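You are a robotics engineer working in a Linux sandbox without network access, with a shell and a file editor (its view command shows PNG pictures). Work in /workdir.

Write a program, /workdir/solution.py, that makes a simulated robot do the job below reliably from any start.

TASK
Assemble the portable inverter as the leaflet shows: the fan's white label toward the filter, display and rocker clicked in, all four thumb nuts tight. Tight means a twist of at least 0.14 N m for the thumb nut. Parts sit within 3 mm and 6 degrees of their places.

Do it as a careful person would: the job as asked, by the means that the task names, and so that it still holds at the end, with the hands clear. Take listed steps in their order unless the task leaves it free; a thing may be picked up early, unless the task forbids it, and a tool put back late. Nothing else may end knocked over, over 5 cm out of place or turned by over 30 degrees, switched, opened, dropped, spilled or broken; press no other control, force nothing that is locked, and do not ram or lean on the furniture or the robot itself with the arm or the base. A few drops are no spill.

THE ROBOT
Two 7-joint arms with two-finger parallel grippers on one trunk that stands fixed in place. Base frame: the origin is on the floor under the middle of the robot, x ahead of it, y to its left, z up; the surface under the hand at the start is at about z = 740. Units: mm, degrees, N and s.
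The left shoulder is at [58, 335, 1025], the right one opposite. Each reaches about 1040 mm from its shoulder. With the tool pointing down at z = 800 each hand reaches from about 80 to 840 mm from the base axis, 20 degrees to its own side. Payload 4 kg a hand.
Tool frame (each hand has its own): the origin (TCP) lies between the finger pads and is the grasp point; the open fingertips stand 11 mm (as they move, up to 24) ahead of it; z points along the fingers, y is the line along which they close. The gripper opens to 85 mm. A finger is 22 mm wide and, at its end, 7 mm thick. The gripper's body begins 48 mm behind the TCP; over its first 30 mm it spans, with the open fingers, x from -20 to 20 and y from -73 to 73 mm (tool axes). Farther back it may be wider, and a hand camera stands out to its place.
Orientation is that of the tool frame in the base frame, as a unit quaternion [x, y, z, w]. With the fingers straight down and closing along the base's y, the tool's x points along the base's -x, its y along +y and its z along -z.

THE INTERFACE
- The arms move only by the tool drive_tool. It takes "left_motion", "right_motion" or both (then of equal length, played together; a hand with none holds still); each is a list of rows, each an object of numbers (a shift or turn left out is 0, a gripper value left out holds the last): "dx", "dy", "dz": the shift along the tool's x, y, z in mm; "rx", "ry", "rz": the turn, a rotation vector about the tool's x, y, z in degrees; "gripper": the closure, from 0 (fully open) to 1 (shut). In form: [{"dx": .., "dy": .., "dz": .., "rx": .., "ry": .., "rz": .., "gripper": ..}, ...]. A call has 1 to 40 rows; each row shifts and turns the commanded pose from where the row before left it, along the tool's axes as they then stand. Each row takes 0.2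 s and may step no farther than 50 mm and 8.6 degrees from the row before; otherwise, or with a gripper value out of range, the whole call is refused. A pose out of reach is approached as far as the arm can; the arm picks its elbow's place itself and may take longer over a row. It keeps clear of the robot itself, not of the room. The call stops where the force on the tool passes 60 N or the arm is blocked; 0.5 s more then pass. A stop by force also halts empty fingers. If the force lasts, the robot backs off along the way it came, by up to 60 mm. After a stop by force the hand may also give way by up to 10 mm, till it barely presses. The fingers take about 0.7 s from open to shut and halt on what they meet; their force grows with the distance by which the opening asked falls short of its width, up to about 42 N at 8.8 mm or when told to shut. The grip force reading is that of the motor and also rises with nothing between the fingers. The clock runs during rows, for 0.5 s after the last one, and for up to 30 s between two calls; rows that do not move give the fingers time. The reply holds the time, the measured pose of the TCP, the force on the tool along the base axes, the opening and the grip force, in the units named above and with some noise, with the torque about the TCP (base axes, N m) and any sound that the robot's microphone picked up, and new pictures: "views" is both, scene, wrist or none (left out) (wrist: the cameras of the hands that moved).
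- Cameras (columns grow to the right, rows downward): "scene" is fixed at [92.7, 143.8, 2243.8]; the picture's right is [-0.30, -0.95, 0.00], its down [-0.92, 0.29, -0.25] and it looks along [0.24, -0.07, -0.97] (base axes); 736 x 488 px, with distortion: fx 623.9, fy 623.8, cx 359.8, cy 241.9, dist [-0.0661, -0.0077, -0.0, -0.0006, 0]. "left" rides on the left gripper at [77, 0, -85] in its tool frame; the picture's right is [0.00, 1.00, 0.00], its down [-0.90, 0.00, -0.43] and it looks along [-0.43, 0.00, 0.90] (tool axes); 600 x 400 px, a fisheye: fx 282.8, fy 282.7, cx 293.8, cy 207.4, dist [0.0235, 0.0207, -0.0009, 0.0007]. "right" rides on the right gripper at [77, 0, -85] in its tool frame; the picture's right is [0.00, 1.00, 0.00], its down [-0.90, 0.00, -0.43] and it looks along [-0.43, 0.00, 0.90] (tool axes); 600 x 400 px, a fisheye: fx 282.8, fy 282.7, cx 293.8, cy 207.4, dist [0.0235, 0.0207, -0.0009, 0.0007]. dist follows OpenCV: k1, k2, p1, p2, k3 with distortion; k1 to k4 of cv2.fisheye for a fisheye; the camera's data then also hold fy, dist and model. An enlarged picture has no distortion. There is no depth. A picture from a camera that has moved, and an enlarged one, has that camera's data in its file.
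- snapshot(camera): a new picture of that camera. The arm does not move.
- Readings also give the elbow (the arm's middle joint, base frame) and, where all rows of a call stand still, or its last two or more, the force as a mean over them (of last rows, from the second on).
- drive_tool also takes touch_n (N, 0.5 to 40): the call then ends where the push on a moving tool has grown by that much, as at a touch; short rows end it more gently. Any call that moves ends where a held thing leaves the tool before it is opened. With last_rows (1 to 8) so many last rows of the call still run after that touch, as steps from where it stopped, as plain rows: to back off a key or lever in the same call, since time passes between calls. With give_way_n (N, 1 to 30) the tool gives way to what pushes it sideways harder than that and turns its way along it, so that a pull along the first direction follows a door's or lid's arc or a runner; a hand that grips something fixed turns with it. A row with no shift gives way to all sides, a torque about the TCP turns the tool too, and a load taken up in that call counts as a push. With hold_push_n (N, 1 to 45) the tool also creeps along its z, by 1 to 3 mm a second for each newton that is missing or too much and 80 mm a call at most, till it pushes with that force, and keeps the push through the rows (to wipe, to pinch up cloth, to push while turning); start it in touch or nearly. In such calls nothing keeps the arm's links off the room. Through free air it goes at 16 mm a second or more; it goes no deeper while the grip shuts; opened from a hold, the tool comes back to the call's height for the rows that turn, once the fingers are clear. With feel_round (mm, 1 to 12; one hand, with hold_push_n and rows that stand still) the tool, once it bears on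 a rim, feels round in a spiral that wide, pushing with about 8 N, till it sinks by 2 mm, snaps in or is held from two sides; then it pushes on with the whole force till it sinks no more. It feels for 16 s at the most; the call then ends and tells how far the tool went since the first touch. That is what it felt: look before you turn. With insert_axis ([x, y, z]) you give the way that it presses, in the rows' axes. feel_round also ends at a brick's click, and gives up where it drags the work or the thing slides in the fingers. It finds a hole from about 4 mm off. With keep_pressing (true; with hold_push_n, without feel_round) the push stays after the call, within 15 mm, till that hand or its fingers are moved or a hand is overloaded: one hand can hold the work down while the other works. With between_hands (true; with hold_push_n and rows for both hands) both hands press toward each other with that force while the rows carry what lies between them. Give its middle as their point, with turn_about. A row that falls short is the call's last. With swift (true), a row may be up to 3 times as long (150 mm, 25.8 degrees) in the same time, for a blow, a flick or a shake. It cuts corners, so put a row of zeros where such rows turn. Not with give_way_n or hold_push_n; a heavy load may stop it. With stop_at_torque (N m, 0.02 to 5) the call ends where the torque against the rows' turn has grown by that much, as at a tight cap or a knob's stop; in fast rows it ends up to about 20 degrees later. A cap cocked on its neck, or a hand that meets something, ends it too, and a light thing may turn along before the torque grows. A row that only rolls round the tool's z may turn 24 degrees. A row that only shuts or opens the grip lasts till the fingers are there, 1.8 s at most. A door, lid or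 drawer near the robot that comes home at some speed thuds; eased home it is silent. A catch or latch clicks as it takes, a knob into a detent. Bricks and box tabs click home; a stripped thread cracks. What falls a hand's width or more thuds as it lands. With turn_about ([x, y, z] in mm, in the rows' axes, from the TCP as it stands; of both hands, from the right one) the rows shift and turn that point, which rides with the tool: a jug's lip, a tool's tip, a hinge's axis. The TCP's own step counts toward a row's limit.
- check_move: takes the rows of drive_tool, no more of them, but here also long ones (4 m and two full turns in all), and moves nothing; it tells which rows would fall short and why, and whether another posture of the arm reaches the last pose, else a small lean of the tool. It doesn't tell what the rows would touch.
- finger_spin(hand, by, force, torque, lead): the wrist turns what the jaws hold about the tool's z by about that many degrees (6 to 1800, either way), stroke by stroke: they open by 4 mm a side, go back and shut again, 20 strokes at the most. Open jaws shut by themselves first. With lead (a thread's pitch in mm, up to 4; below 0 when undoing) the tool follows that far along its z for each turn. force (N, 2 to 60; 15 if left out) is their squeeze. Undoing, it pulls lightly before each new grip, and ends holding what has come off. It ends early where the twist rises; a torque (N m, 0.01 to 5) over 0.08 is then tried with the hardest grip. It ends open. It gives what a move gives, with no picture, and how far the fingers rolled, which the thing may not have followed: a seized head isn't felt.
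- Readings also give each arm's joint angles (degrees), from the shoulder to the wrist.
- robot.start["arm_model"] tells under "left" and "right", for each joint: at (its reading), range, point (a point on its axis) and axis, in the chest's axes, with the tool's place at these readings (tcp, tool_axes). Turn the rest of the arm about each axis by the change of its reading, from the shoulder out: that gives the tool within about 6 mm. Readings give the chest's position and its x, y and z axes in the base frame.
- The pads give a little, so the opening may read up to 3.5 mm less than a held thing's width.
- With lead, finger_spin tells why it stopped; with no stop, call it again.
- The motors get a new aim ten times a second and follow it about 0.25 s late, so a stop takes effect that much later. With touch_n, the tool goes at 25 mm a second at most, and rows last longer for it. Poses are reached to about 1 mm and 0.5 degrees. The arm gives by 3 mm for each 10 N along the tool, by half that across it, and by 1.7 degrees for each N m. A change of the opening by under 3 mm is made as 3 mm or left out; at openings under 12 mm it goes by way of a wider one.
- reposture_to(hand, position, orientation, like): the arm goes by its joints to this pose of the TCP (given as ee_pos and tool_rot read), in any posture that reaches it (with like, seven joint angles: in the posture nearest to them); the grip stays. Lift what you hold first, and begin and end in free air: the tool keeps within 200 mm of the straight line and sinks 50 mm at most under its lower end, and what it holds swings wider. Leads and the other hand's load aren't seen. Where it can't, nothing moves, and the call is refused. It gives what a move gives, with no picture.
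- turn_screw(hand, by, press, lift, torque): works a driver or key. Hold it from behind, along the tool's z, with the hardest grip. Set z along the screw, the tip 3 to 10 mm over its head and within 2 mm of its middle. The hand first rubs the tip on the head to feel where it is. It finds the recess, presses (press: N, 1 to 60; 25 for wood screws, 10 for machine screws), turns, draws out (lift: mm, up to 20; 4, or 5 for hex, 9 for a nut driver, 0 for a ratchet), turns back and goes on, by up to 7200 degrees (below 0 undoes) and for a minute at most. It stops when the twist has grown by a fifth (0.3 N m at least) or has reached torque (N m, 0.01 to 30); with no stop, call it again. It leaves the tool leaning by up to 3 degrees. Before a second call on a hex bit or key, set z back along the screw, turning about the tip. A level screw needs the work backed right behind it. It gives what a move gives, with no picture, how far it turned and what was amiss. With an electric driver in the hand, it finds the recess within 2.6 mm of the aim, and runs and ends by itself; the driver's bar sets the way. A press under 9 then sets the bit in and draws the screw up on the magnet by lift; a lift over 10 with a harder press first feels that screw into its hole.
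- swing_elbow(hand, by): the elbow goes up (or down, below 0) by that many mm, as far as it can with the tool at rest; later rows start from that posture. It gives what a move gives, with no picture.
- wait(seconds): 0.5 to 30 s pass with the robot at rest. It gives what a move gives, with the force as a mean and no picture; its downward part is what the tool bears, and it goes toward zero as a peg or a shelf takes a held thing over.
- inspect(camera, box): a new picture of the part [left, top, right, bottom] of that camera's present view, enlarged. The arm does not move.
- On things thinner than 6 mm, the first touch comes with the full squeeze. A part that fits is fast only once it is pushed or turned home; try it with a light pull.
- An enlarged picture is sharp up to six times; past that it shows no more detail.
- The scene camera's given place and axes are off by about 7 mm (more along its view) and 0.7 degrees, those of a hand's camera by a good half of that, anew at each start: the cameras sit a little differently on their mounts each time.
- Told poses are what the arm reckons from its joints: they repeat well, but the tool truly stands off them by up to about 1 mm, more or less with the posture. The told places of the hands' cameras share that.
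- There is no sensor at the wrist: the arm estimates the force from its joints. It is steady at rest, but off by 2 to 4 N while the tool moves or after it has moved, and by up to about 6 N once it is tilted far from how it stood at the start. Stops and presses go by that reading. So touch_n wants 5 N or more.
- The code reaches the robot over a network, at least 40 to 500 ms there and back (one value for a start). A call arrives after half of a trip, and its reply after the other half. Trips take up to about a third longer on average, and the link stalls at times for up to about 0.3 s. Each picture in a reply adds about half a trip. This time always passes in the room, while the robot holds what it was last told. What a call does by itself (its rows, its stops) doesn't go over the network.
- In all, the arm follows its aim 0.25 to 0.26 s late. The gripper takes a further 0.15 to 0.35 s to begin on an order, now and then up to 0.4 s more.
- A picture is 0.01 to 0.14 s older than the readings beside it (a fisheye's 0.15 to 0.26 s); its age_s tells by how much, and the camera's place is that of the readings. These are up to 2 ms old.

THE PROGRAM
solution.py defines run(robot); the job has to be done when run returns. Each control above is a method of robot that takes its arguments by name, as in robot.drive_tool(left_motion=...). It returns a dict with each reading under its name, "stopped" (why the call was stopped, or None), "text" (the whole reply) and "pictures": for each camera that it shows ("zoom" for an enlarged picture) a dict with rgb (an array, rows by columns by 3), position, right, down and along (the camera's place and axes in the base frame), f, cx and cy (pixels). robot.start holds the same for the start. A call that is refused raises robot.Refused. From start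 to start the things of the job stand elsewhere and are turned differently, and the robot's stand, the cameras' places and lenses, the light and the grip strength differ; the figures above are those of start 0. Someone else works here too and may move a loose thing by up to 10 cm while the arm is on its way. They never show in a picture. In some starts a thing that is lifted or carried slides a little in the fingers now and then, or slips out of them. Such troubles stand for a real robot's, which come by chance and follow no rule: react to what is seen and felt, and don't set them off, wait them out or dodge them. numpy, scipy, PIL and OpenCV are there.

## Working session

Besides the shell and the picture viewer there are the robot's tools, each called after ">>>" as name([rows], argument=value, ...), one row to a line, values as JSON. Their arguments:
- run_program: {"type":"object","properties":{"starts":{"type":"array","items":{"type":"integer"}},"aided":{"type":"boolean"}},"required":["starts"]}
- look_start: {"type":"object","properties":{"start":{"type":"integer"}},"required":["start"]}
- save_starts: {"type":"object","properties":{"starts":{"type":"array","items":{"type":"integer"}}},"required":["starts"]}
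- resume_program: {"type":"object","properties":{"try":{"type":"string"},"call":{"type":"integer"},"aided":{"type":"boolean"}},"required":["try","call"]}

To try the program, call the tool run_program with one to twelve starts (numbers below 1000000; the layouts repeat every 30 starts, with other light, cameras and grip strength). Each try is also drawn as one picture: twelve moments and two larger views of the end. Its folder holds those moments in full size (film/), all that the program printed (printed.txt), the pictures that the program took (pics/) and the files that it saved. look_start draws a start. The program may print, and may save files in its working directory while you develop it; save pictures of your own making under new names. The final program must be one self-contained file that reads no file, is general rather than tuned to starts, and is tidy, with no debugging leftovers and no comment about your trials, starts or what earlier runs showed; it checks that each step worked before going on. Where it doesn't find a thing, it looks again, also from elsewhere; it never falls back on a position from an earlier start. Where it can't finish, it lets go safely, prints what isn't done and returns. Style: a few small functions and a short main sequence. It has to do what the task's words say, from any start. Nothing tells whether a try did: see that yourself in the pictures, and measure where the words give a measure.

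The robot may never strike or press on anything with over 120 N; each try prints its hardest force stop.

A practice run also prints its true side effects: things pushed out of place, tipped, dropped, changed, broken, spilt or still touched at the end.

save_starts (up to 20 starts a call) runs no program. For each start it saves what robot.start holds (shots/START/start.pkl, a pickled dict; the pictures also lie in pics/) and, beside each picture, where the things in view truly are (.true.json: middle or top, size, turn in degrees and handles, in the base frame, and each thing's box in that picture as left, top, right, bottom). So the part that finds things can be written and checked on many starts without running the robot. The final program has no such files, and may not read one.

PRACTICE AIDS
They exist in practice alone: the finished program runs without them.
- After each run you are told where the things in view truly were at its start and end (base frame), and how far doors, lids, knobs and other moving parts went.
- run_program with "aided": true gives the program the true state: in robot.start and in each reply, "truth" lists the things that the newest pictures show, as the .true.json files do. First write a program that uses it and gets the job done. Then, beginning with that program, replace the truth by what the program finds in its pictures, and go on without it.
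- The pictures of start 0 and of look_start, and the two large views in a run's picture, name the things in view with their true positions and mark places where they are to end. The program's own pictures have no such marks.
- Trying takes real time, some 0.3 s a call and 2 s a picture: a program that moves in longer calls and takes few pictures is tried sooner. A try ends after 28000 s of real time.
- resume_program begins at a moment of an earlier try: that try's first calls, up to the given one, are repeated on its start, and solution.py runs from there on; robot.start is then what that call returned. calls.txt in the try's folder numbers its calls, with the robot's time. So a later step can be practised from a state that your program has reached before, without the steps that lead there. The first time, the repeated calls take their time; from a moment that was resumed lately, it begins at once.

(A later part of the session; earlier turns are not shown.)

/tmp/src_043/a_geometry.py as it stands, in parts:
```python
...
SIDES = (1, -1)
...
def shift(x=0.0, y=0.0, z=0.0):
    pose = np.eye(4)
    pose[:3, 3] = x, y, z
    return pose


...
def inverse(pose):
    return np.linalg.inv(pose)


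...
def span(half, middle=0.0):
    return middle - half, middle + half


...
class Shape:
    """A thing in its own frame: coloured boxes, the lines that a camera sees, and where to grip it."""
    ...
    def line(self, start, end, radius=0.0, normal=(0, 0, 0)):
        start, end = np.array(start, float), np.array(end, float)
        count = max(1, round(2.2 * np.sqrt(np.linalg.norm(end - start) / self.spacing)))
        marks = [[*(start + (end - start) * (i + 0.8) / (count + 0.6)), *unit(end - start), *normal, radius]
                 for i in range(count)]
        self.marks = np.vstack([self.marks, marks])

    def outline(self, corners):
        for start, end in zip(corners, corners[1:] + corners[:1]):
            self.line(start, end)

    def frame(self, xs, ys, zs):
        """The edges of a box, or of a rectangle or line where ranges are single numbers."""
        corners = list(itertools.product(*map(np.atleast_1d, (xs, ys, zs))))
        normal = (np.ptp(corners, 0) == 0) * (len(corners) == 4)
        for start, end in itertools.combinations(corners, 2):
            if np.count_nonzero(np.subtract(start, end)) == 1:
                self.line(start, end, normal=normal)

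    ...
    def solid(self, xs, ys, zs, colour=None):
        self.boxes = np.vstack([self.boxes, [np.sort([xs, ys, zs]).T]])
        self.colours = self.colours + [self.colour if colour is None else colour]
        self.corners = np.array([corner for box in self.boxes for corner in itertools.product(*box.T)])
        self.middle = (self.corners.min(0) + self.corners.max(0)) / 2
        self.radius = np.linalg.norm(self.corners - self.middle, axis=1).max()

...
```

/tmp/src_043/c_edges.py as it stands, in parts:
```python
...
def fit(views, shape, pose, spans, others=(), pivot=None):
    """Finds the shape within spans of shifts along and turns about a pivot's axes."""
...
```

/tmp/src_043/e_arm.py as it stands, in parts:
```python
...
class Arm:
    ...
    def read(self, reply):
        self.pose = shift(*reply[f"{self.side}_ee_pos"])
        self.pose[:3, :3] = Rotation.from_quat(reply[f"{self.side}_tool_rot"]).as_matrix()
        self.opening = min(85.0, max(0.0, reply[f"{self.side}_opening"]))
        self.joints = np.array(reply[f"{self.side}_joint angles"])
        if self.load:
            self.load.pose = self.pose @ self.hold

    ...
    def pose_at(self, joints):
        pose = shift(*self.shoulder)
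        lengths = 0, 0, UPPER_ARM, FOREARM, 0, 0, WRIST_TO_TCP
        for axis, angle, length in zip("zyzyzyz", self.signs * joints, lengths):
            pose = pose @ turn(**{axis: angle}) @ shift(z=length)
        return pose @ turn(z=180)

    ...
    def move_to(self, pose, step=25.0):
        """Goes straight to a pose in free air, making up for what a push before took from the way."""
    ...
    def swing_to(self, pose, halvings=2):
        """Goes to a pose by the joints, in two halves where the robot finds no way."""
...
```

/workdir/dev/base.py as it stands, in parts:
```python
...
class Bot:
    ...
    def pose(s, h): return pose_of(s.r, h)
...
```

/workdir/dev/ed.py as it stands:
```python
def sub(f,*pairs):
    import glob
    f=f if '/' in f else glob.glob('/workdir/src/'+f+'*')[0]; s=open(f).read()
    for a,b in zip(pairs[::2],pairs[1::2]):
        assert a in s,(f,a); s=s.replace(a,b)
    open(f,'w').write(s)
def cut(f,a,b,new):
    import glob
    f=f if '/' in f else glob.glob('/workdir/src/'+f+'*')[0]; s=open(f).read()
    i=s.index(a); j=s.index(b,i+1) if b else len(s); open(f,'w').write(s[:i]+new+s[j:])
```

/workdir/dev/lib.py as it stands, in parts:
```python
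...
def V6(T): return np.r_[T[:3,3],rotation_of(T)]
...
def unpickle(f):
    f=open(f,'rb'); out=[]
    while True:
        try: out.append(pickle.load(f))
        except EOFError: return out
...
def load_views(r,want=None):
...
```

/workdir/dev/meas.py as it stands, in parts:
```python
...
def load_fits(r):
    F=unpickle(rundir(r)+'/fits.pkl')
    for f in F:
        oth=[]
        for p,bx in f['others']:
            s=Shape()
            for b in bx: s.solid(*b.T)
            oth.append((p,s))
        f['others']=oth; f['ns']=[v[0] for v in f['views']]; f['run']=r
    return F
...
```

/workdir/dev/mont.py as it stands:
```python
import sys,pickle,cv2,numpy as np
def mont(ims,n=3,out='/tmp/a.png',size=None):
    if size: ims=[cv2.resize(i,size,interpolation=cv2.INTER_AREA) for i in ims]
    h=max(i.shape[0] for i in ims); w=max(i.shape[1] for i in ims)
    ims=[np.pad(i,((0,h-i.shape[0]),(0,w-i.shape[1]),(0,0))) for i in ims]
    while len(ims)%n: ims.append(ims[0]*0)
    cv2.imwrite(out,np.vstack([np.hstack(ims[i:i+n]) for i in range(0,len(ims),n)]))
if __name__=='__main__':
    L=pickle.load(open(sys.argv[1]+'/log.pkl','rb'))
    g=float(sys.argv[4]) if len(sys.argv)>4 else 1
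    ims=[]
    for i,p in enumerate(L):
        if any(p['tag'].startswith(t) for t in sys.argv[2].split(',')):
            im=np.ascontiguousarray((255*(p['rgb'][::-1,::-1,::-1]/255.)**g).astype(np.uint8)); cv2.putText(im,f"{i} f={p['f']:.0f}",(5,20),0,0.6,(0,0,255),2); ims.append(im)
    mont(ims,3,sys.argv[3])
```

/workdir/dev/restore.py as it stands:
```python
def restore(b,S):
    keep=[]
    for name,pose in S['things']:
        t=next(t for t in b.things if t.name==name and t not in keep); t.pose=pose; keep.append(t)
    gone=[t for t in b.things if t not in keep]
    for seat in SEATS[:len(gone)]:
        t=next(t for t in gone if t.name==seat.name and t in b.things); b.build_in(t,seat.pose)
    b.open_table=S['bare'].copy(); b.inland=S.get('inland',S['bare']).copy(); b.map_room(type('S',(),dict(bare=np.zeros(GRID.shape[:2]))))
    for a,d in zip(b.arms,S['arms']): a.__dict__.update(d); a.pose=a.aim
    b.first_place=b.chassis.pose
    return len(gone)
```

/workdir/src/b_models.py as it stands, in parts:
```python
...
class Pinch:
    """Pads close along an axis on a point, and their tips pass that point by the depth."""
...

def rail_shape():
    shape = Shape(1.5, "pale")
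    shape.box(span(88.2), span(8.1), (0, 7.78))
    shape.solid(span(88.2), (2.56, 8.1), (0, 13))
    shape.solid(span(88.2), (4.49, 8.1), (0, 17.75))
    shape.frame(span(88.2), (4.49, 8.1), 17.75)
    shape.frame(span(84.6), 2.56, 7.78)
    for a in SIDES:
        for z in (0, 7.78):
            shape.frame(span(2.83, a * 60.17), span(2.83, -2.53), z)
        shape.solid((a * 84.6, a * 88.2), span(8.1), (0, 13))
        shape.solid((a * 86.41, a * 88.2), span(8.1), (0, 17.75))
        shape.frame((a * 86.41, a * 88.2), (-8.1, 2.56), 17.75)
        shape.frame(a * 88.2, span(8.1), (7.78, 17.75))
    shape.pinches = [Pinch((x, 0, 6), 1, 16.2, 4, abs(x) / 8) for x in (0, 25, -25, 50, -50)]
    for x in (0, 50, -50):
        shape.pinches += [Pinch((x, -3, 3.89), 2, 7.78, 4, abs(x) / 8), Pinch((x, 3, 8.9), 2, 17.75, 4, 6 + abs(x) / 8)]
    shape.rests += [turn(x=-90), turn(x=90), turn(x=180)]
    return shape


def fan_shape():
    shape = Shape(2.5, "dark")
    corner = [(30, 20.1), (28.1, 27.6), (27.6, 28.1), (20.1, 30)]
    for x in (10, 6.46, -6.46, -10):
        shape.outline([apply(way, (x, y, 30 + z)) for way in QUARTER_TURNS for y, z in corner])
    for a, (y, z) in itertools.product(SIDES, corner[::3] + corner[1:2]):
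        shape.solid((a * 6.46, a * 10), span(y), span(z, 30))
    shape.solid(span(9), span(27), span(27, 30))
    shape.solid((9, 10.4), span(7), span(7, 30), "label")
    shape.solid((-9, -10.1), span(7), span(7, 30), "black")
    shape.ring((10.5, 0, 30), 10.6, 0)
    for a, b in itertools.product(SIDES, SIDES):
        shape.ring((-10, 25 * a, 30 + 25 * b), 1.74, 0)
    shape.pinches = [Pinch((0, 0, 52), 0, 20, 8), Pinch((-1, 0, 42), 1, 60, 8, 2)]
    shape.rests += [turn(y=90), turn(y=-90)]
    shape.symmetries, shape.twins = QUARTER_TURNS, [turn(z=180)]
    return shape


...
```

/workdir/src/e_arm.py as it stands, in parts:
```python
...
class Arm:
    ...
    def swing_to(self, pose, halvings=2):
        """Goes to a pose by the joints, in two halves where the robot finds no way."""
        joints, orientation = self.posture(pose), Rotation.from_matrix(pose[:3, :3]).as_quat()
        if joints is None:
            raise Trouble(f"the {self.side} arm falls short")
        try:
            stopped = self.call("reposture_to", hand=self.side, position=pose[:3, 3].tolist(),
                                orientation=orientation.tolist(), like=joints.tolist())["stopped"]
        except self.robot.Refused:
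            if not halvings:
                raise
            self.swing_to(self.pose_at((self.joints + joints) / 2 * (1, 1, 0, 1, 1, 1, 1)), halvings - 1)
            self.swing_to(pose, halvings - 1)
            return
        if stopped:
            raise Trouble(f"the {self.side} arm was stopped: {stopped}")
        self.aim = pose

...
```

>>> resume_program(try="047_start403", call=184)

```text
start 403: the program ran to its end; ended at 481 s after 8 calls; force stops 0; side effects: iv rail is still touched; picture: runs/049_start403/film.png
truly, at the start (base frame, mm): inverter chassis middle [632.0, 148.0, 786.0], turned -93.0 degrees; board rail middle [502.0, 121.0, 749.0], turned -91.0 degrees; board rail middle [453.0, 109.0, 749.0], turned 96.0 degrees; tested circuit board middle [509.0, 439.0, 764.0], turned -177.0 degrees; case fan middle [535.0, -93.0, 770.0], turned -58.0 degrees; air filter middle [687.0, -155.0, 777.0], turned -66.0 degrees; louvred end plate middle [729.0, -248.0, 755.0], turned -66.0 degrees; outlet end plate middle [666.0, -108.0, 785.0], turned -66.0 degrees; inverter cover middle [723.0, 470.0, 795.0], turned 34.0 degrees; thumb nut middle [653.0, -20.0, 746.0], turned -16.0 degrees; thumb nut middle [497.0, -24.0, 746.0], turned -80.0 degrees; thumb nut middle [737.0, 103.0, 746.0], turned -176.0 degrees; thumb nut middle [452.0, -267.0, 746.0], turned 24.0 degrees; display module middle [463.0, -147.0, 749.0], turned 95.0 degrees; power rocker middle [583.0, -309.0, 751.0], turned 64.0 degrees; plate stand middle [687.0, -155.0, 758.0], turned -66.0 degrees
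truly, at the end (base frame, mm): inverter chassis middle [632.0, 148.0, 786.0], turned -93.0 degrees; board rail middle [430.0, 1.0, 1010.0], turned 11.0 degrees; board rail middle [453.0, 109.0, 749.0], turned 96.0 degrees; tested circuit board middle [509.0, 439.0, 764.0], turned -177.0 degrees; case fan middle [535.0, -93.0, 770.0], turned -58.0 degrees; air filter middle [687.0, -155.0, 777.0], turned -66.0 degrees; louvred end plate middle [729.0, -248.0, 755.0], turned -66.0 degrees; outlet end plate middle [666.0, -108.0, 785.0], turned -66.0 degrees; inverter cover middle [723.0, 470.0, 795.0], turned 34.0 degrees; thumb nut middle [653.0, -20.0, 746.0], turned -16.0 degrees; thumb nut middle [497.0, -24.0, 746.0], turned -80.0 degrees; thumb nut middle [737.0, 103.0, 746.0], turned -176.0 degrees; thumb nut middle [452.0, -267.0, 746.0], turned 24.0 degrees; display module middle [463.0, -147.0, 749.0], turned 95.0 degrees; power rocker middle [583.0, -309.0, 751.0], turned 64.0 degrees; plate stand middle [687.0, -155.0, 758.0], turned -66.0 degrees
[-21.5  45.5  -0.4 101.8 -59.8  99.5 -50.8] [  14.6   24.4    0.3   88.2  -43.    75.6 -109.5]
every row is in reach
REF it found no way there; nothing moved
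REF it found no way there; nothing moved
401.0, 459.1, 1236.2]
right_ee_pos: [446.1, -18.8, 1054.9]
right_tool_rot: [-0.541, 0.764, 0.337, 0.105]
right_contact_force: [1.9, -1.3, 0.7]
right_moment: [-0.05, 0.33, 0.15]
right_opening: 16.1
right_grasp_force: 30.8
right_joint angles: [14.6, 24.4, 0.3, 88.2, -43.0, 75.6, -109.5]
right_elbow: [229.0, -291.1, 1408.2]
left joints allow a turn about the tool's z of: [310.0, -140.0]
chest position: [0.0, -0.0, 1024.8]
chest axes: [[1.0, 0.0, -0.0001], [0.0, 1.0, -0.0001], [0.0001, 0.0001, 1.0]] [-19.9  60.   -6.8 104.9 -67.8 100.  -41. ] (np.float64(1.3224598292575742), 0.25436962081213244)
left_elbow: [402.1, 437.1, 1245.1]
right_ee_pos: [446.0, -18.9, 1054.9]
right_tool_rot: [-0.541, 0.764, 0.337, 0.105]
right_contact_force: [1.4, -1.6, 0.6]
right_moment: [-0.03, 0.29, 0.08]
right_opening: 16.1
right_grasp_force: 31.3
right_joint angles: [14.6, 24.4, 0.3, 88.2, -43.0, 75.6, -109.5]
right_elbow: [230.0, -290.9, 1407.9]
left joints allow a turn about the tool's z of: [320.0, -140.0]
chest position: [-0.1, -0.1, 1024.8]
chest axes: [[1.0, 0.0, 0.0], [0.0, 1.0, 0.0], [0.0, 0.0, 1.0]] [-16.5  58.5  -8.8 107.7 -71.5  96.8 -39.8] (np.float64(1.0079131703127977), 0.34798635068205985)

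left_elbow: [406.0, 402.9, 1253.0]
right_ee_pos: [445.9, -18.9, 1054.9]
right_tool_rot: [-0.541, 0.764, 0.337, 0.105]
right_contact_force: [1.5, -1.8, 0.6]
right_moment: [-0.02, 0.3, 0.07]
right_opening: 16.1
right_grasp_force: 30.7
right_joint angles: [14.6, 24.4, 0.3, 88.2, -43.0, 75.6, -109.5]
right_elbow: [230.0, -290.9, 1407.9]
left joints allow a turn about the tool's z of: [320.0, -130.0]
chest position: [-0.1, -0.1, 1024.8]
chest axes: [[1.0, 0.0, 0.0], [0.0, 1.0, 0.0], [0.0, 0.0, 1.0]] [-11.1  57.4 -12.  110.7 -77.9  92.2 -38.7] (np.float64(0.16288881385965764), 0.20247214163301527)
```

```bash
cd /workdir && cat runs/049*/printed.txt | grep -vE "^(chest|right_|left_(mom|grasp|open|contact))" | cut -c1-400 | head -50
```

```text
[-21.5  45.5  -0.4 101.8 -59.8  99.5 -50.8] [  14.6   24.4    0.3   88.2  -43.    75.6 -109.5]
every row is in reach
REF it found no way there; nothing moved
REF it found no way there; nothing moved
401.0, 459.1, 1236.2]
left joints allow a turn about the tool's z of: [310.0, -140.0]
left_elbow: [402.1, 437.1, 1245.1]
left joints allow a turn about the tool's z of: [320.0, -140.0]

left_elbow: [406.0, 402.9, 1253.0]
left joints allow a turn about the tool's z of: [320.0, -130.0]
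```

```bash
cd /workdir && for s in 402 411; do f=runs/047_start$s/log.txt; for n in $(grep -n "did not close" $f | cut -d: -f1); do sed -n "$((n-13)),$((n))p" $f | grep -E "TAKE|FIT|drive_|Trouble" | cut -c1-170; echo; done; done; grep -E "^DROP|^HUNTED|^Trouble|^TAKE" runs/047_start402/log.txt | grep -v "let fall" | cut -c1-120
```

```text
TAKE rail right w=17.75 tilt=27 cost=8.4 lean=0 grip=[   5.96   25.23    8.9   -15.7  -119.27  119.27]
  FIT refit rail v[196] s=0.84 c=1.00 n=[71] d=[-0.23  0.68 -0.64  8.11 -0.01 -0.74]
  #197 t=528.3 drive_ r 1  p=[649.5, 26.9, 911.3] F=[0.6, 0.2, 0.7] op=27.2/0.0   
  #198 t=530.3 drive_ r 6  p=[655.5, 29.8, 806.6] F=[-0.6, 0.9, 1.5] op=27.2/0.1   
  FIT refit rail v[200] s=0.78 c=1.00 n=[52] d=[ 0.23  0.17  0.3  -2.18  0.04  0.05]
  #201 t=533.0 drive_ r 1  p=[655.0, 28.9, 804.1] F=[-0.4, 0.1, 1.0] op=27.2/0.1   
  #202 t=535.1 drive_ r 7 {'touch_n': 8.0} p=[663.4, 24.9, 780.8] F=[-0.3, 0.6, 1.7] op=27.2/0.1   
  #203 t=536.5 drive_ r 1  p=[663.5, 25.0, 781.0] F=[-0.3, 0.6, 1.8] op=8.5/0.1   
Trouble: the fingers did not close on the rail

TAKE rail right w=17.75 tilt=19 cost=10.4 lean=0 grip=[50.   23.21  8.9  90.   -0.   -0.  ]
  FIT refit rail v[248] s=0.79 c=1.00 n=[73] d=[-0.52  0.25 -0.04  0.13 -0.07  0.29]
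  #249 t=667.4 drive_ r 1  p=[639.8, 62.7, 906.3] F=[0.4, -0.2, 1.2] op=26.8/0.0   
  #250 t=669.4 drive_ r 6  p=[640.2, 62.6, 804.1] F=[0.5, -0.1, 2.7] op=26.8/0.1   
  FIT refit rail v[252] s=0.71 c=1.00 n=[79] d=[-0.07  0.41  0.68 -7.63 -0.07  0.16]
  #253 t=672.2 drive_ r 2  p=[636.4, 61.2, 800.6] F=[0.6, -0.5, -0.5] op=26.8/0.0   
  #254 t=674.4 drive_ r 7 {'touch_n': 8.0} p=[646.5, 64.9, 777.5] F=[0.1, -0.1, 1.7] op=26.8/0.0   
  #255 t=675.9 drive_ r 1  p=[646.3, 64.8, 777.5] F=[0.1, -0.3, 1.7] op=7.9/1.2   
Trouble: the fingers did not close on the rail

TAKE rail right w=17.75 tilt=28 cost=16.2 lean=-4 grip=[ -44.04   25.23    8.9   -15.7  -119.27  119.27]
  FIT refit rail v[302] s=0.76 c=1.00 n=[83] d=[-0.07  0.04 -0.22  1.12  0.09 -0.18]
  #303 t=806.5 drive_ r 1  p=[676.3, -17.9, 912.4] F=[0.1, -0.1, 1.2] op=26.5/0.0   
  #304 t=808.4 drive_ r 6  p=[676.7, -17.2, 804.6] F=[-1.0, 0.3, 1.3] op=26.5/0.0   
  FIT refit rail v[306] s=0.80 c=1.00 n=[36] d=[0.15 0.11 0.12 1.04 0.01 0.02]
  #307 t=811.1 drive_ r 1  p=[678.3, -17.0, 802.2] F=[-0.2, 0.0, 2.1] op=26.5/0.1   
  #308 t=813.2 drive_ r 7 {'touch_n': 8.0} p=[689.3, -19.3, 779.8] F=[-0.4, 1.2, 1.8] op=26.8/0.1   
  #309 t=814.6 drive_ r 1  p=[689.2, -19.1, 779.9] F=[-0.3, 1.3, 1.6] op=7.9/2.5   
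Trouble: the fingers did not close on the rail

TAKE rail right w=16.2 tilt=30 cost=9.6 lean=-4 grip=[  12.99    0.     28.5    -0.   -150.     -0.  ]
DROP rail 33 [666.89  31.23 786.87]
HUNTED rail (array([685.,  32., 754.]), array([-0.  , -1.  ,  0.03]))
TAKE rail left w=7.78 tilt=2 cost=0.7 lean=0 grip=[  0.   -23.27   3.89 -90.    -0.     0.  ]
DROP rail 117 [650.67  19.3  871.88]
HUNTED rail (array([673.,  23., 757.]), array([-0.  ,  0.92,  0.39]))
TAKE rail right w=17.75 tilt=27 cost=8.4 lean=0 grip=[   5.96   25.23    8.9   -15.7  -119.27  119.27]
Trouble: the fingers did not close on the rail
HUNTED rail (array([675.,  24., 756.]), array([-0.01,  0.95,  0.32]))
TAKE rail right w=17.75 tilt=19 cost=10.4 lean=0 grip=[50.   23.21  8.9  90.   -0.   -0.  ]
Trouble: the fingers did not close on the rail
HUNTED rail (array([679.,  25., 757.]), array([-0.  ,  0.88,  0.47]))
TAKE rail right w=17.75 tilt=28 cost=16.2 lean=-4 grip=[ -44.04   25.23    8.9   -15.7  -119.27  119.27]
Trouble: the fingers did not close on the rail
HUNTED rail (array([686.,  28., 755.]), array([-0.08, -1.  , -0.04]))
TAKE rail left w=7.78 tilt=5 cost=3.3 lean=0 grip=[-50.   -23.27   3.89   0.   127.28 127.28]
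TAKE rail right w=16.2 tilt=0 cost=0.0 lean=0 grip=[  0.     0.    26.25 180.     0.    -0.  ]
DROP rail 92 [589.55  21.93 845.76]
HUNTED rail (array([557.,  18., 749.]), array([-0.  ,  0.04, -1.  ]))
TAKE rail left w=16.2 tilt=15 cost=6.8 lean=0 grip=[ 44.03   0.   -16.27  23.49   0.   178.46]
DROP rail 84 [589.5   21.11 839.38]
HUNTED rail (array([558.,  17., 748.]), array([ 0., -1.,  0.]))
TAKE rail left w=7.78 tilt=0 cost=6.4 lean=0 grip=[ 50.   -23.27   3.89   0.   127.28 127.28]
TAKE fan right w=20 tilt=0 cost=0.0 lean=0 grip=[  0.     0.    68.13 127.28 127.28  -0.  ]
DROP fan 86 [641.91 -76.53 860.95]
HUNTED fan (array([635., -34., 765.]), array([ 0.98,  0.15, -0.13]))
TAKE fan left w=60 tilt=11 cost=4.4 lean=0 grip=[  12.07    0.     38.5   109.58   -0.   -142.8 ]
TAKE filter right w=3.8 tilt=0 cost=0.0 lean=0 grip=[  -0.     -0.     77.18 -127.28  127.28    0.  ]
DROP filter 71 [643.36 -92.01 846.53]
HUNTED filter (array([644., -92., 781.]), array([ 0.02, -0.01,  1.  ]))
TAKE filter right w=3.8 tilt=17 cost=21.0 lean=16 grip=[  -0.     -0.     77.18 -127.28  127.28    0.  ]
```

```bash
cd /workdir && f=runs/047_start402/log.txt; n=$(grep -n "^HUNTED rail" $f | sed -n 2p | cut -d: -f1); sed -n "$((n-50)),$((n))p" $f | grep -E "check|HUNT|CLOSE" | awk '{printf "%s; ", $0}' | sed 's/   check rail//g'; ls runs/047_start402/ov | grep -E "hunt|196|200|248" | head -14; cat dev/ov.py
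```

```text
 [643. 258. 748.] 0.02;  [538. 204. 748.] 0.26;  [642. 234. 748.] 0.02;  [643. 221. 748.] 0.19;  [627. 308. 748.] 0.05;  [633. 272. 749.] 0.03;  [524. 219. 749.] 0.00;  [639. 246. 749.] 0.01;  [644. 223. 749.] 0.07;  [629. 290. 749.] 0.02;  [675.  17. 765.] 0.36;  [675.  17. 765.] 0.36;  [690.  24. 744.] 0.20;  [705. -36. 749.] 0.11;  [669.  26. 760.] 0.39;  [659.  11. 774.] 0.36;  [670.  22. 751.] 0.43;  [652.  11. 772.] 0.33;  [668.  22. 766.] 0.45;  [675.  15. 765.] 0.50;  [683.   1. 755.] 0.50;  [673.  23. 756.] 0.74;  [673.  23. 756.] 0.56;  [673.  20. 754.] 0.61;  [673.  20. 754.] 0.62;  [651.   9. 760.] 0.33;  [667.  20. 758.] 0.33;  [682.  -8. 756.] 0.39;  [660.   2. 771.] 0.28;  [673.  23. 756.] 0.80;  [675.  -0. 765.] 0.30;  [652.  16. 764.] 0.34;  [649.  10. 764.] 0.38;  [646.   8. 761.] 0.32;  [672.  22. 755.] 0.70;  [671.  23. 752.] 0.62;  [673.  23. 756.] 0.75;  [673.  23. 757.] 0.81;  [673.  23. 757.] 0.81;  [672.  22. 755.] 0.69;  [673.  23. 755.] 0.73;  [673.  23. 756.] 0.75;  [671.  23. 752.] 0.56;  [674.  23. 757.] 0.75;  [668.  21. 753.] 0.47;  [673.  23. 756.] 0.55;  [673.  23. 757.] 0.81;  [673.  23. 757.] 0.81; HUNTED rail (array([673.,  23., 757.]), array([-0.  ,  0.92,  0.39])); 093_hunt.jpg
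098_hunt.jpg
103_hunt.jpg
181_hunt.jpg
186_hunt.jpg
191_hunt.jpg
196_rail.jpg
200_rail.jpg
233_hunt.jpg
238_hunt.jpg
243_hunt.jpg
248_rail.jpg
287_hunt.jpg
292_hunt.jpg
import sys,glob,cv2,os
sys.path.insert(0,'/workdir/dev')
from mont import mont
run=glob.glob(f'/workdir/runs/{sys.argv[1]}')[0]; ims=[]
for a in sys.argv[2:]:
    for f in sorted(glob.glob(f'{run}/ov/{a}*.jpg')) or sorted(glob.glob(f'{run}/pics/{a}*.png')) or sorted(glob.glob(f'{run}/{a}')):
        im=cv2.imread(f); cv2.putText(im,os.path.basename(f)[:-4],(5,25),0,0.9,(0,255,255),2); ims.append(im)
s=int(os.environ.get('S',420)); mont(ims,min(len(ims),4 if len(ims)!=6 else 3),size=(s,s*ims[0].shape[0]//ims[0].shape[1]))
```

```bash
cd /workdir && S=520 python dev/ov.py 047_start402 181 186 191 196 200 248
```

```text
(no output)
```

View /tmp/a.png

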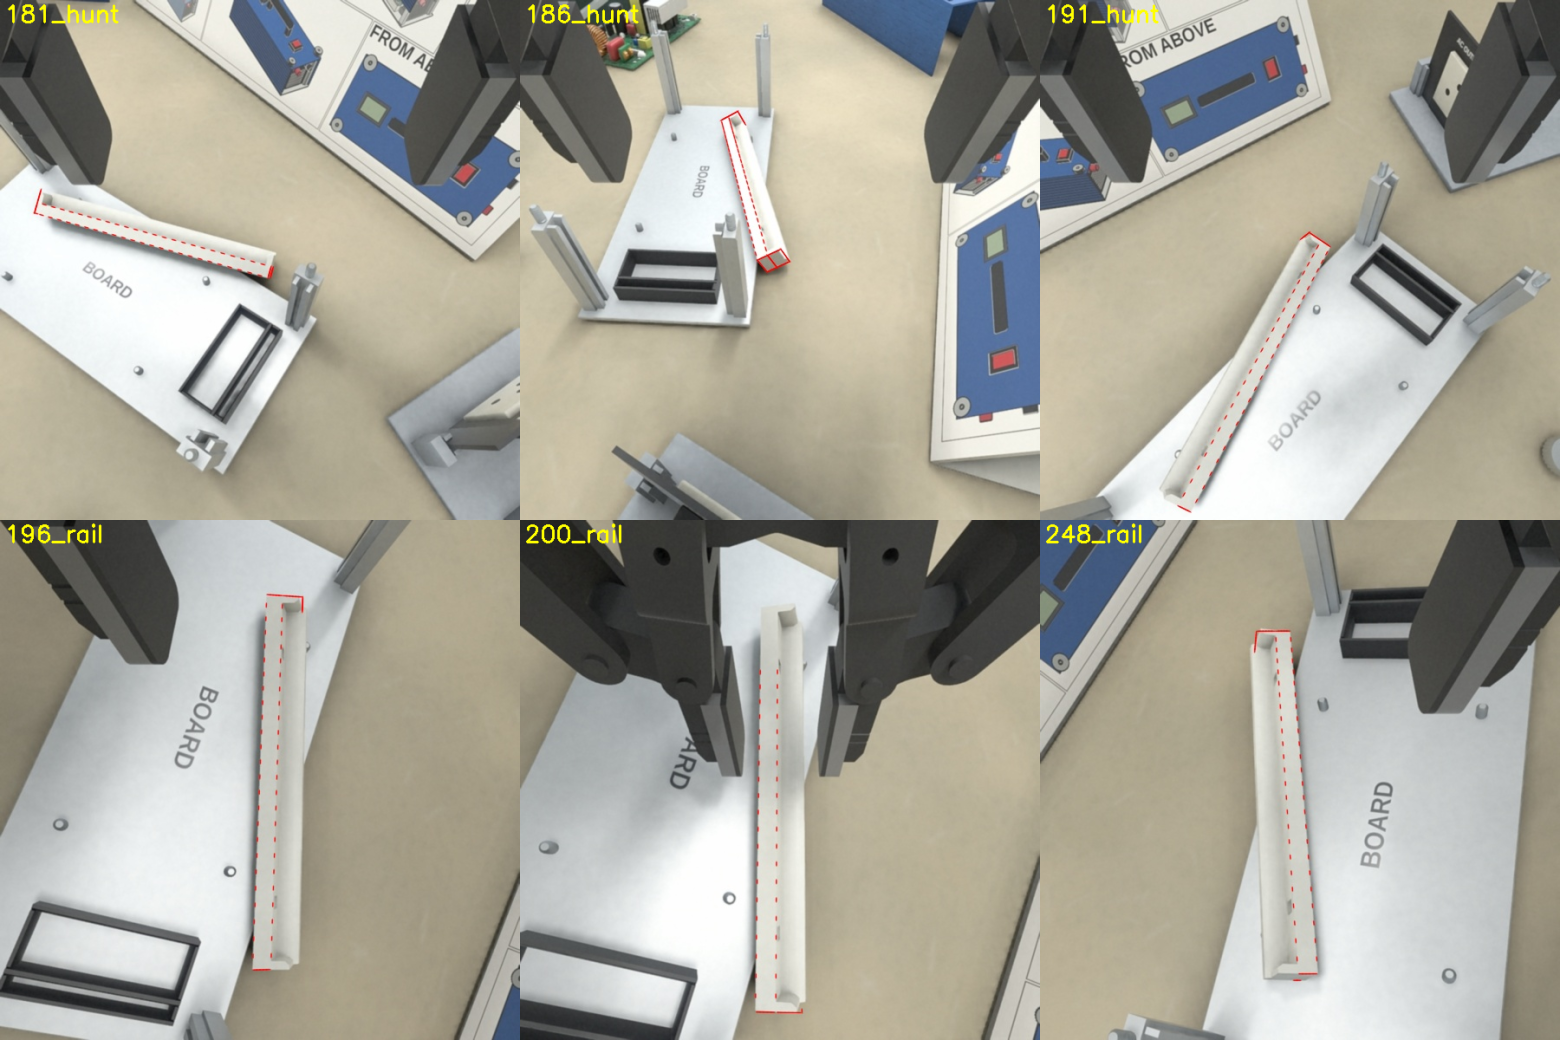

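```bash
cd /workdir && ls runs/047_start403/ov | grep -E "^2[4-8]" | tr '\n' ' '; S=520 python dev/ov.py 047_start403 'pics/262*png' 'pics/263*png' 'pics/266*png' 'pics/267*png' 'pics/27[0-9]*png' 'pics/28[0-5]*png'
```

```text
242_survey.jpg 246_survey.jpg 248_hunt.jpg 251_survey.jpg 253_hunt.jpg 256_survey.jpg 258_hunt.jpg 263_rail.jpg 267_rail.jpg 276_rail.jpg 280_rail.jpg 284_rail.jpg 
```

View /tmp/a.png

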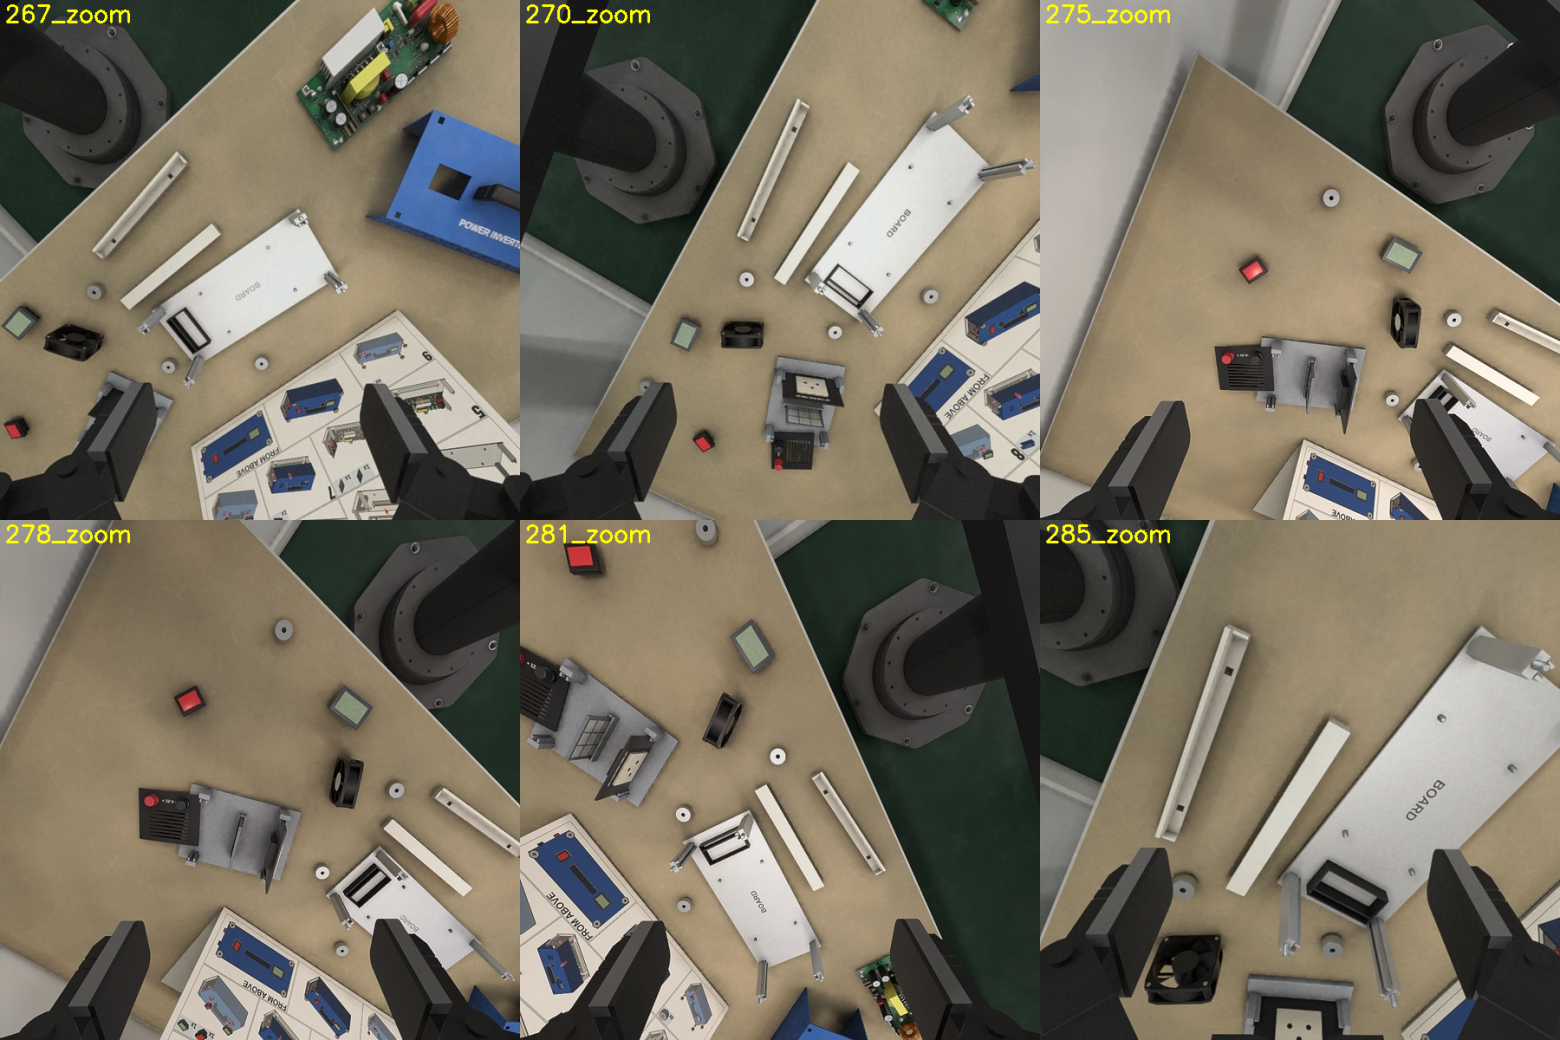

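```bash
cd /workdir && export OMP_NUM_THREADS=1 OPENBLAS_NUM_THREADS=1 && cp src/b_models.py /tmp/b_old.py && python - <<'E'
exec(open('dev/ed.py').read())
cut('b','def rail_shape','    shape.pinches = [Pinch((x, 0, 6)','''def rail_shape():
    shape = Shape(1.5, "pale")
    for x, y, top in ((0, -8.1, 7.78), (84.6, 2.56, 13), (86.41, 4.49, 17.75)):
        shape.solid(span(88.2), (y, 8.1), (0, top))
        for a in SIDES if x else ():
            shape.solid((a * x, a * 88.2), span(8.1), (0, top))
    for y, z in ((-8.1, 0), (8.1, 0), (8.1, 17.75), (4.49, 17.75), (2.56, 7.78), (-8.1, 7.78)):
        shape.frame(span(84.6), y, z)
    for a in SIDES:
        shape.outline([(a * 88.2, y, z) for y, z in ((-8.1, 0), (8.1, 0), (8.1, 17.75), (-8.1, 17.75))])
        shape.line((a * 86.41, -8.1, 17.75), (a * 86.41, 4.49, 17.75), normal=(0, 0, 1))
        for z in (0, 7.78):
            shape.frame(span(2.83, a * 60.17), span(2.83, -2.53), z)
''')
sub('e','''        """Goes to a pose by the joints, in two halves where the robot finds no way."""''','''        """Goes to a pose by the joints; where the robot finds no way, in two halves, and a short stretch straight."""''',
'''            if not halvings:
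                raise
            self.swing_to(self.pose_at((self.joints + joints) / 2 * (1, 1, 0, 1, 1, 1, 1)), halvings - 1)
            self.swing_to(pose, halvings - 1)
            return
''','''            if halvings:
                self.swing_to(self.pose_at((self.joints + joints) / 2 * (1, 1, 0, 1, 1, 1, 1)), halvings - 1)
                self.swing_to(pose, halvings - 1)
            else:
                self.move_to(pose)
            return
''')
E
cat dev/lowfits.py; cat dev/t_found.py; sed -n 80,237p src/c_edges.py
```

```text
import sys,glob,re
o=[]
for f in sorted(glob.glob('/workdir/runs/'+sys.argv[1]+'/log.txt')):
    for l in open(f):
        if m:=re.match(r'  FIT refit (\w+) v\[(\d+).*s=(\S+) c=(\S+) n=(\[.*?\])',l):
            q=float(m[3])*float(m[4])**0.5
            if 0.2<q<float(sys.argv[2]): o.append((round(q,2),f.split('start')[1][:-8],m[1],m[2],m[3],m[4]))
print(' | '.join(' '.join(map(str,x)) for x in sorted(o)))
# compare SURVEY lines of logs with truth
exec(open('/workdir/dev/lib.py').read())
for r in sys.argv[1:]:
  for d in sorted(glob.glob('/workdir/runs/'+r)):
    s=int(d.split('start')[1]); T=truth(s%30); out=[]
    for l in open(d+'/log.txt'):
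        if l.startswith('Trouble') or l.startswith('WHERE'): out.append('\n    '+l.strip()[:150])
        if l.startswith('== STEP'): break
        if l.startswith('SURVEY'):
            F=eval(l[l.index('['):]); o=[]
            for n,p in F:
                c=[t for t in T if NAMES.get(t['name'])==n]
                if p is None: o.append(n+':None'); continue
                e=min(np.linalg.norm(np.subtract(p,t['centre'])) for t in c)
                if e>6: o.append(f'{n}:{e:.0f}@{p}')
            out.append('\n    survey '+' '.join(o))
    print(os.path.basename(d),'L%d'%(s%30),*out)
    seen[seen] = ~hidden(points[seen], view.eye, pose, shape, -0.05)
    return seen


def scan_across(view, points, ways, reach):
    """Slope of the picture across each mark, and pixels across it per mm that it moves."""
    pixels = view.project(points)
    along = unit(view.project(points + 0.1 * ways) - pixels)
    across = along[:, ::-1] * [-1, 1]
    grid = pixels[:, None] + np.arange(-reach - 1, reach + 2)[:, None] * across[:, None]
    limit = np.array(view.image.shape[1::-1]) - 1
    colours = sum(sample(view.image, np.clip(grid + k * along[:, None], 0, limit)) for k in (-3, -1, 1, 3)) / 4
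    slopes = np.linalg.norm(colours[:, 2:] - colours[:, :-2], axis=2) / (2 * view.grain)
    gains = np.stack([((view.project(points + 0.1 * axis) - pixels) * across).sum(1) / 0.1 for axis in np.eye(3)], 1)
    return slopes, gains


def scan(views, shape, pose, pivot, reach, others):
    """Slopes across all marks in sight, and how the six freedoms of the pivot move the marks."""
    slopes, gains = [], []
    for view in views:
        points, ways = marks_from(view, shape, pose)
        seen = visible_marks(view, shape, pose, others)
        slope, gain = scan_across(view, points[seen], ways[seen], reach)
        gain, levers = gain @ pivot[:3, :3], apply(inverse(pivot), points[seen])
        slopes.append(slope)
        gains.append(np.hstack([gain, np.radians(np.cross(levers, gain))]))
    return np.vstack(slopes), np.vstack(gains)


def nearest_edges(slopes, spread):
    """For each mark, the offset in pixels of the likeliest edge and how clear that edge is."""
    left, middle, right = slopes[:, :-2], slopes[:, 1:-1], slopes[:, 2:]
    clear = np.where((middle >= left) & (middle > right), middle ** 2 / (1 + middle ** 2), 0)
    offsets = np.arange(middle.shape[1]) - middle.shape[1] // 2 + np.clip(
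        (right - left) / (2 * np.maximum(2 * middle - left - right, 1e-6)), -0.5, 0.5)
    best = (clear * middle ** 0.25 * np.exp(-0.5 * (offsets / spread) ** 2)).argmax(1)
    rows = np.arange(len(best))
    return offsets[rows, best], clear[rows, best]


def moved(pose, pivot, step):
    return pivot @ shift(*step[:3]) @ turn(*step[3:]) @ inverse(pivot) @ pose


def middle_of(shape, pose):
    return shift(*apply(pose, shape.middle))


@dataclass
class Fit:
    pose: np.ndarray
    support: float  # share of the marks in sight that lie on an edge of the picture

    def __gt__(self, other):
        return self.support > other.support


def refine(views, shape, pose, spans, others, pivot, step):
    """Draws the shape from that step onto the nearest edges, and weakly back to the pose."""
    loose = np.flatnonzero(spans)
    pull = np.diag((3 / np.take(spans, loose)) ** 2)
    for spread in (4, 3, 2, 1.5, 1, 1):
        reach = int(2 * spread) + 2
        slopes, gains = scan(views, shape, moved(pose, pivot, step), pivot @ shift(*step[:3]), reach, others)
        if len(slopes) < 12:
            return Fit(pose, 0.0)
        offsets, clear = nearest_edges(slopes, spread)
        gains, change = gains[:, loose], np.zeros(len(loose))
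        for _ in range(4):
            weighted = gains.T * clear ** 2 / (1 + ((offsets - gains @ change) / (0.7 * spread)) ** 2) ** 2
            change = np.linalg.solve(weighted @ gains + pull + 0.3 * np.eye(len(loose)),
                                     weighted @ offsets - pull @ step[loose])
        step = step + change @ np.eye(6)[loose]
    hits = clear * np.exp(-0.5 * ((offsets - gains @ change) / 1.2) ** 2)
    return Fit(moved(pose, pivot, step), float(hits.sum() / (len(hits) + 5)))


def edge_distances(view, points, ways):
    """For marks at many poses, the pixels to the nearest edge that runs their way."""
    pixels = view.project(points)
    along = view.project(points + ways) - pixels
    sector = np.rint(np.arctan2(along[..., 1], along[..., 0]) * (8 / np.pi)).astype(int) % 8
    column, row = np.clip(pixels + 0.5, 0, np.array(view.open.shape[::-1]) - 1).astype(int).transpose(2, 0, 1)
    return view.distances[sector, row, column] / np.float32(4)


def snap(views, shape, pose, spans, others, pivot):
    """The step within the spans that puts most marks on edges."""
    random, sights = np.random.default_rng(0), []
    for view in views:
        chosen = random.permutation(np.flatnonzero(visible_marks(view, shape, pose, others)))[:180 // len(views)]
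        points, ways = marks_from(view, shape, pose)
        sights.append((view, apply(inverse(pivot), points[chosen]), ways[chosen] @ pivot[:3, :3]))
    reach = max(view.focal / math.dist(view.eye, pivot[:3, 3]) for view in views) * (
        max(spans[:3]) + math.radians(max(spans[3:])) * shape.radius / 2)
    slides = np.hstack([pose[:3, :3].T @ pivot[:3, :3], np.zeros((3, 3))]) * spans  # long edges leave these ways loose
    steps = random.uniform(-1, 1, (2500, 6)) * spans
    steps[0] = 0
    for blur in np.geomspace(max(reach / 7, 2), 1.2, 7):
        turns = Rotation.from_rotvec(-steps[:, 3:], degrees=True).as_matrix() @ pivot[:3, :3].T
        distances = np.hstack([edge_distances(view, points @ turns + apply(pivot, steps[:, None, :3]), ways @ turns)
                               for view, points, ways in sights])
        best = steps[np.argsort(-np.sum(1 / (1 + distances / blur), axis=1), kind="stable")[:30]]
        nudged = np.repeat(best, 20, 0) + random.normal(size=(600, 6)) * spans * 0.7 * blur / reach
        slid = best[random.integers(5, size=150)] + random.uniform(-1, 1, (150, 1)) * np.tile(slides, (50, 1))
        steps = np.clip(np.vstack([best, nudged, slid]), -np.array(spans), spans)
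    return steps[0]


def fit(views, shape, pose, spans, others=(), pivot=None):
    """Finds the shape within spans of shifts along and turns about a pivot's axes."""
    if pivot is None:  # its middle, with level axes unless it may shift alike in all ways
        pivot = pose @ shift(*shape.middle) if spans[0] == spans[2] else middle_of(shape, pose)
    task = views, shape, pose, spans, others, pivot
    near, far = refine(*task, np.zeros(6)), refine(*task, snap(*task))
    found = far if far.support > near.support + 0.015 else near
    spin = heading(found.pose[:3, 0] @ pose[:3, :3]) * shape.round
    return Fit(found.pose @ turn(z=-spin), found.support)


def flat(mm, degrees):
    return mm, mm, 0, 0, 0, degrees


def free(mm, degrees):
    return mm, mm, mm, degrees, degrees, degrees


def mount_error(pad_views, tool, views, shape, guess):
    """How a hand's camera is off its told place, judged by the pads and by a thing on the table."""
    def freed(some_views, some_shape, pose):
        return refine(some_views, some_shape, pose, free(99, 99), (), middle_of(some_shape, pose), np.zeros(6))

    def pose_of(values):
        return shift(*values[:3]) @ turn(*values[3:6])

    def miss(view, error, marks, true_pose, seen_pose):
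        told_pose = view.pose @ inverse(view.pose @ error) @ true_pose
        return (view.project(apply(told_pose, marks)) - view.project(apply(seen_pose, marks))).ravel() / view.focal

    def misses(values):
        error, pose = pose_of(values), guess @ shift(*values[6:8]) @ turn(z=values[8])
        far = [miss(view, error, shape.marks[::8, :3], pose, found.pose) for view, found in zip(views, seen)]
        return np.hstack([miss(pad_views[0], error, pads.marks[:, :3], tool, seen_pads.pose) / 2, *far])

    pads, pads_pose = pad_shape(), tool
    for mm in (13, 6, 3):
        pads_pose = fit(pad_views, pads, pads_pose, (mm, mm, 13, 0, 0, 1.5)).pose
    seen_pads = freed(pad_views, pads, pads_pose)
    seen = [freed([view], shape, fit([view], shape, guess, (20, 20, 10, 0, 0, 3)).pose) for view in views]
    result = optimize.least_squares(misses, np.zeros(9))
    mount_error.info=[round(f.support,2) for f in [seen_pads,*seen]],np.round(result.fun.std()*1000,2)  #DEV
    if min(found.support for found in [seen_pads, *seen]) < 0.25 or result.fun.std() > 0.002:
        raise Trouble("the camera's place is not clear")
    return pose_of(result.x)
```

```bash
cd /workdir && export OMP_NUM_THREADS=1 OPENBLAS_NUM_THREADS=1 && python - <<'E'
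exec(open('dev/ed.py').read())
sub('b','''    for x, y, top in ((0, -8.1, 7.78), (84.6, 2.56, 13), (86.41, 4.49, 17.75)):
        shape.solid(span(88.2), (y, 8.1), (0, top))
        for a in SIDES if x else ():
''','''    shape.solid(span(88.2), span(8.1), (0, 7.78))
    for x, y, top in ((84.6, 2.56, 13), (86.41, 4.49, 17.75)):
        shape.solid(span(88.2), (y, 8.1), (0, top))
        for a in SIDES:
''')
E
cat > dev/t_refit.py <<'E'
# replay logged rail fits with the old and the new model
exec(open('/workdir/dev/lib.py').read())
new=rail_shape(); s=open('/tmp/b_old.py').read(); exec(s[s.index('def rail_shape'):s.index('def fan_shape')]); old=rail_shape()
rows=[]
for d in sorted(sum([glob.glob('/workdir/runs/'+a) for a in sys.argv[1:]],[])):
    r=os.path.basename(d); F=[f for f in unpickle(d+'/fits.pkl') if f['name']=='rail'][:int(os.environ.get('N',12))]; ns={v[0] for f in F for v in f['views']}
    V=load_views(r,lambda m:m['n'] in ns)
    for f in F:
        vs=[]
        for n,p,o in f['views']: v=V[n]; v.pose=p; v.open=np.float32(np.unpackbits(o).reshape(600,600)); vs.append(v)
        others=[]
        for p,bx in f['others']:
            sh=Shape()
            for x in bx: sh.solid(*x.T)
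            others.append((p,sh))
        a,b=(fit(vs,sh,f['pose'],f['spans'],others,f['pivot']) for sh in (old,new)); m=shift(*new.middle); dd=V6(inverse(a.pose@m)@b.pose@m)
        rows.append((a.support,b.support,*dd))
        if abs(dd[:3]).max()>1 or abs(dd[3:]).max()>3 or b.support<a.support-0.15 or b.support<0.6: print(r,[v[0] for v in f['views']],'up %.1f'%f['pose'][2,2],'%.2f %.2f'%(a.support,b.support),dd,flush=True)
R=np.array(rows); print(len(R),np.median(R,0),np.percentile(abs(R),90,axis=0))
E
(python dev/t_refit.py '047*' '046*'> /tmp/r0.txt 2>&1 & python dev/t_refit.py '042*' '041*' > /tmp/r1.txt 2>&1; wait); cat /tmp/r0.txt /tmp/r1.txt | head -80
```

```text
046_start390 [177] up 0.2 0.70 0.76 [ -6.06  -7.04   0.28   0.27  -0.49 -14.82]
046_start390 [181] up 0.2 0.30 0.30 [ 2.03 -0.17  0.6  -0.   -0.   -0.  ]
046_start390 [181] up 0.2 0.69 0.66 [ 9.55 -0.06  0.49 -0.05  2.19  0.19]
046_start390 [185] up 0.2 0.75 0.82 [ -3.72  -9.31   0.16   0.04  -0.3  -15.28]
046_start390 [195] up 0.2 0.76 0.76 [-7.37  2.22 -0.22 -1.56  0.12 -5.03]
046_start390 [199] up 0.1 0.64 0.63 [-0.17  0.32 -0.09 -3.18  0.65 -0.21]
046_start396 [194] up 0.6 0.67 0.80 [ 5.14 -6.93  0.28 -0.24  0.18 10.42]
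046_start396 [198] up 0.6 0.40 0.37 [-0.24 -0.45  0.65 -0.    0.    0.  ]
046_start402 [167] up 0.0 0.92 0.92 [ 0.02  1.19 -0.05 -0.48 -0.02 -0.87]
046_start402 [231] up 0.5 0.63 0.76 [-0.26 -1.02  0.13  0.04 -0.06 -0.2 ]
046_start416 [145] up 0.2 0.57 0.54 [ 0.28 -0.03  0.73 -0.   -0.    0.  ]
046_start416 [145] up 0.2 0.79 0.83 [ 1.02 -0.1   2.92  0.79  0.52  0.01]
046_start416 [149] up 0.2 0.79 0.77 [-1.04  0.06 -1.86 -0.    0.   -0.  ]
047_start402 [126] up 0.5 0.82 0.80 [ 0.26  1.24 -0.12  0.    0.    1.24]
047_start402 [130] up 0.5 0.56 0.51 [-0.11  0.04  1.71 -0.   -0.    0.  ]
047_start402 [196] up 0.4 0.84 0.63 [ -0.12  -0.12  -0.83 -12.89   0.15  -0.26]
047_start402 [200] up 0.3 0.78 0.68 [ 0.04 -0.22 -1.29 -3.64 -0.17  0.09]
047_start403 [219] up -0.8 0.31 0.36 [-0.74  0.47 -2.43 -2.16  1.64  0.91]
047_start411 [159] up 0.9 0.79 0.74 [ 1.12 -0.66  0.11 -0.    0.    1.06]
148 [ 0.83  0.84 -0.    0.    0.    0.    0.    0.  ] [0.91 0.91 0.24 0.22 0.32 0.31 0.42 0.19]
041_start355 [306] up 0.0 0.48 0.48 [-11.43   0.   -14.06  -0.    -0.03  -0.  ]
041_start355 [419] up 0.3 0.46 0.63 [ 5.05  0.32  7.87  7.8   0.18 -2.43]
041_start355 [524] up 0.3 0.63 0.50 [ 0.05 -0.52 -0.27  5.47  0.05 -0.16]
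041_start357 [92] up 1.0 0.24 0.23 [-0.09  0.    0.    0.    0.    0.04]
041_start359 [117, 119] up 1.0 0.71 0.81 [-0.01  0.01 -1.17  0.23  1.62 -0.04]
042_start373 [92] up 1.0 0.13 0.10 [-0.01 -0.02  0.    0.    0.    0.04]
250 [ 0.79  0.83 -0.    0.    0.    0.    0.   -0.  ] [0.9  0.91 0.05 0.02 0.13 0.1  0.12 0.03]
```

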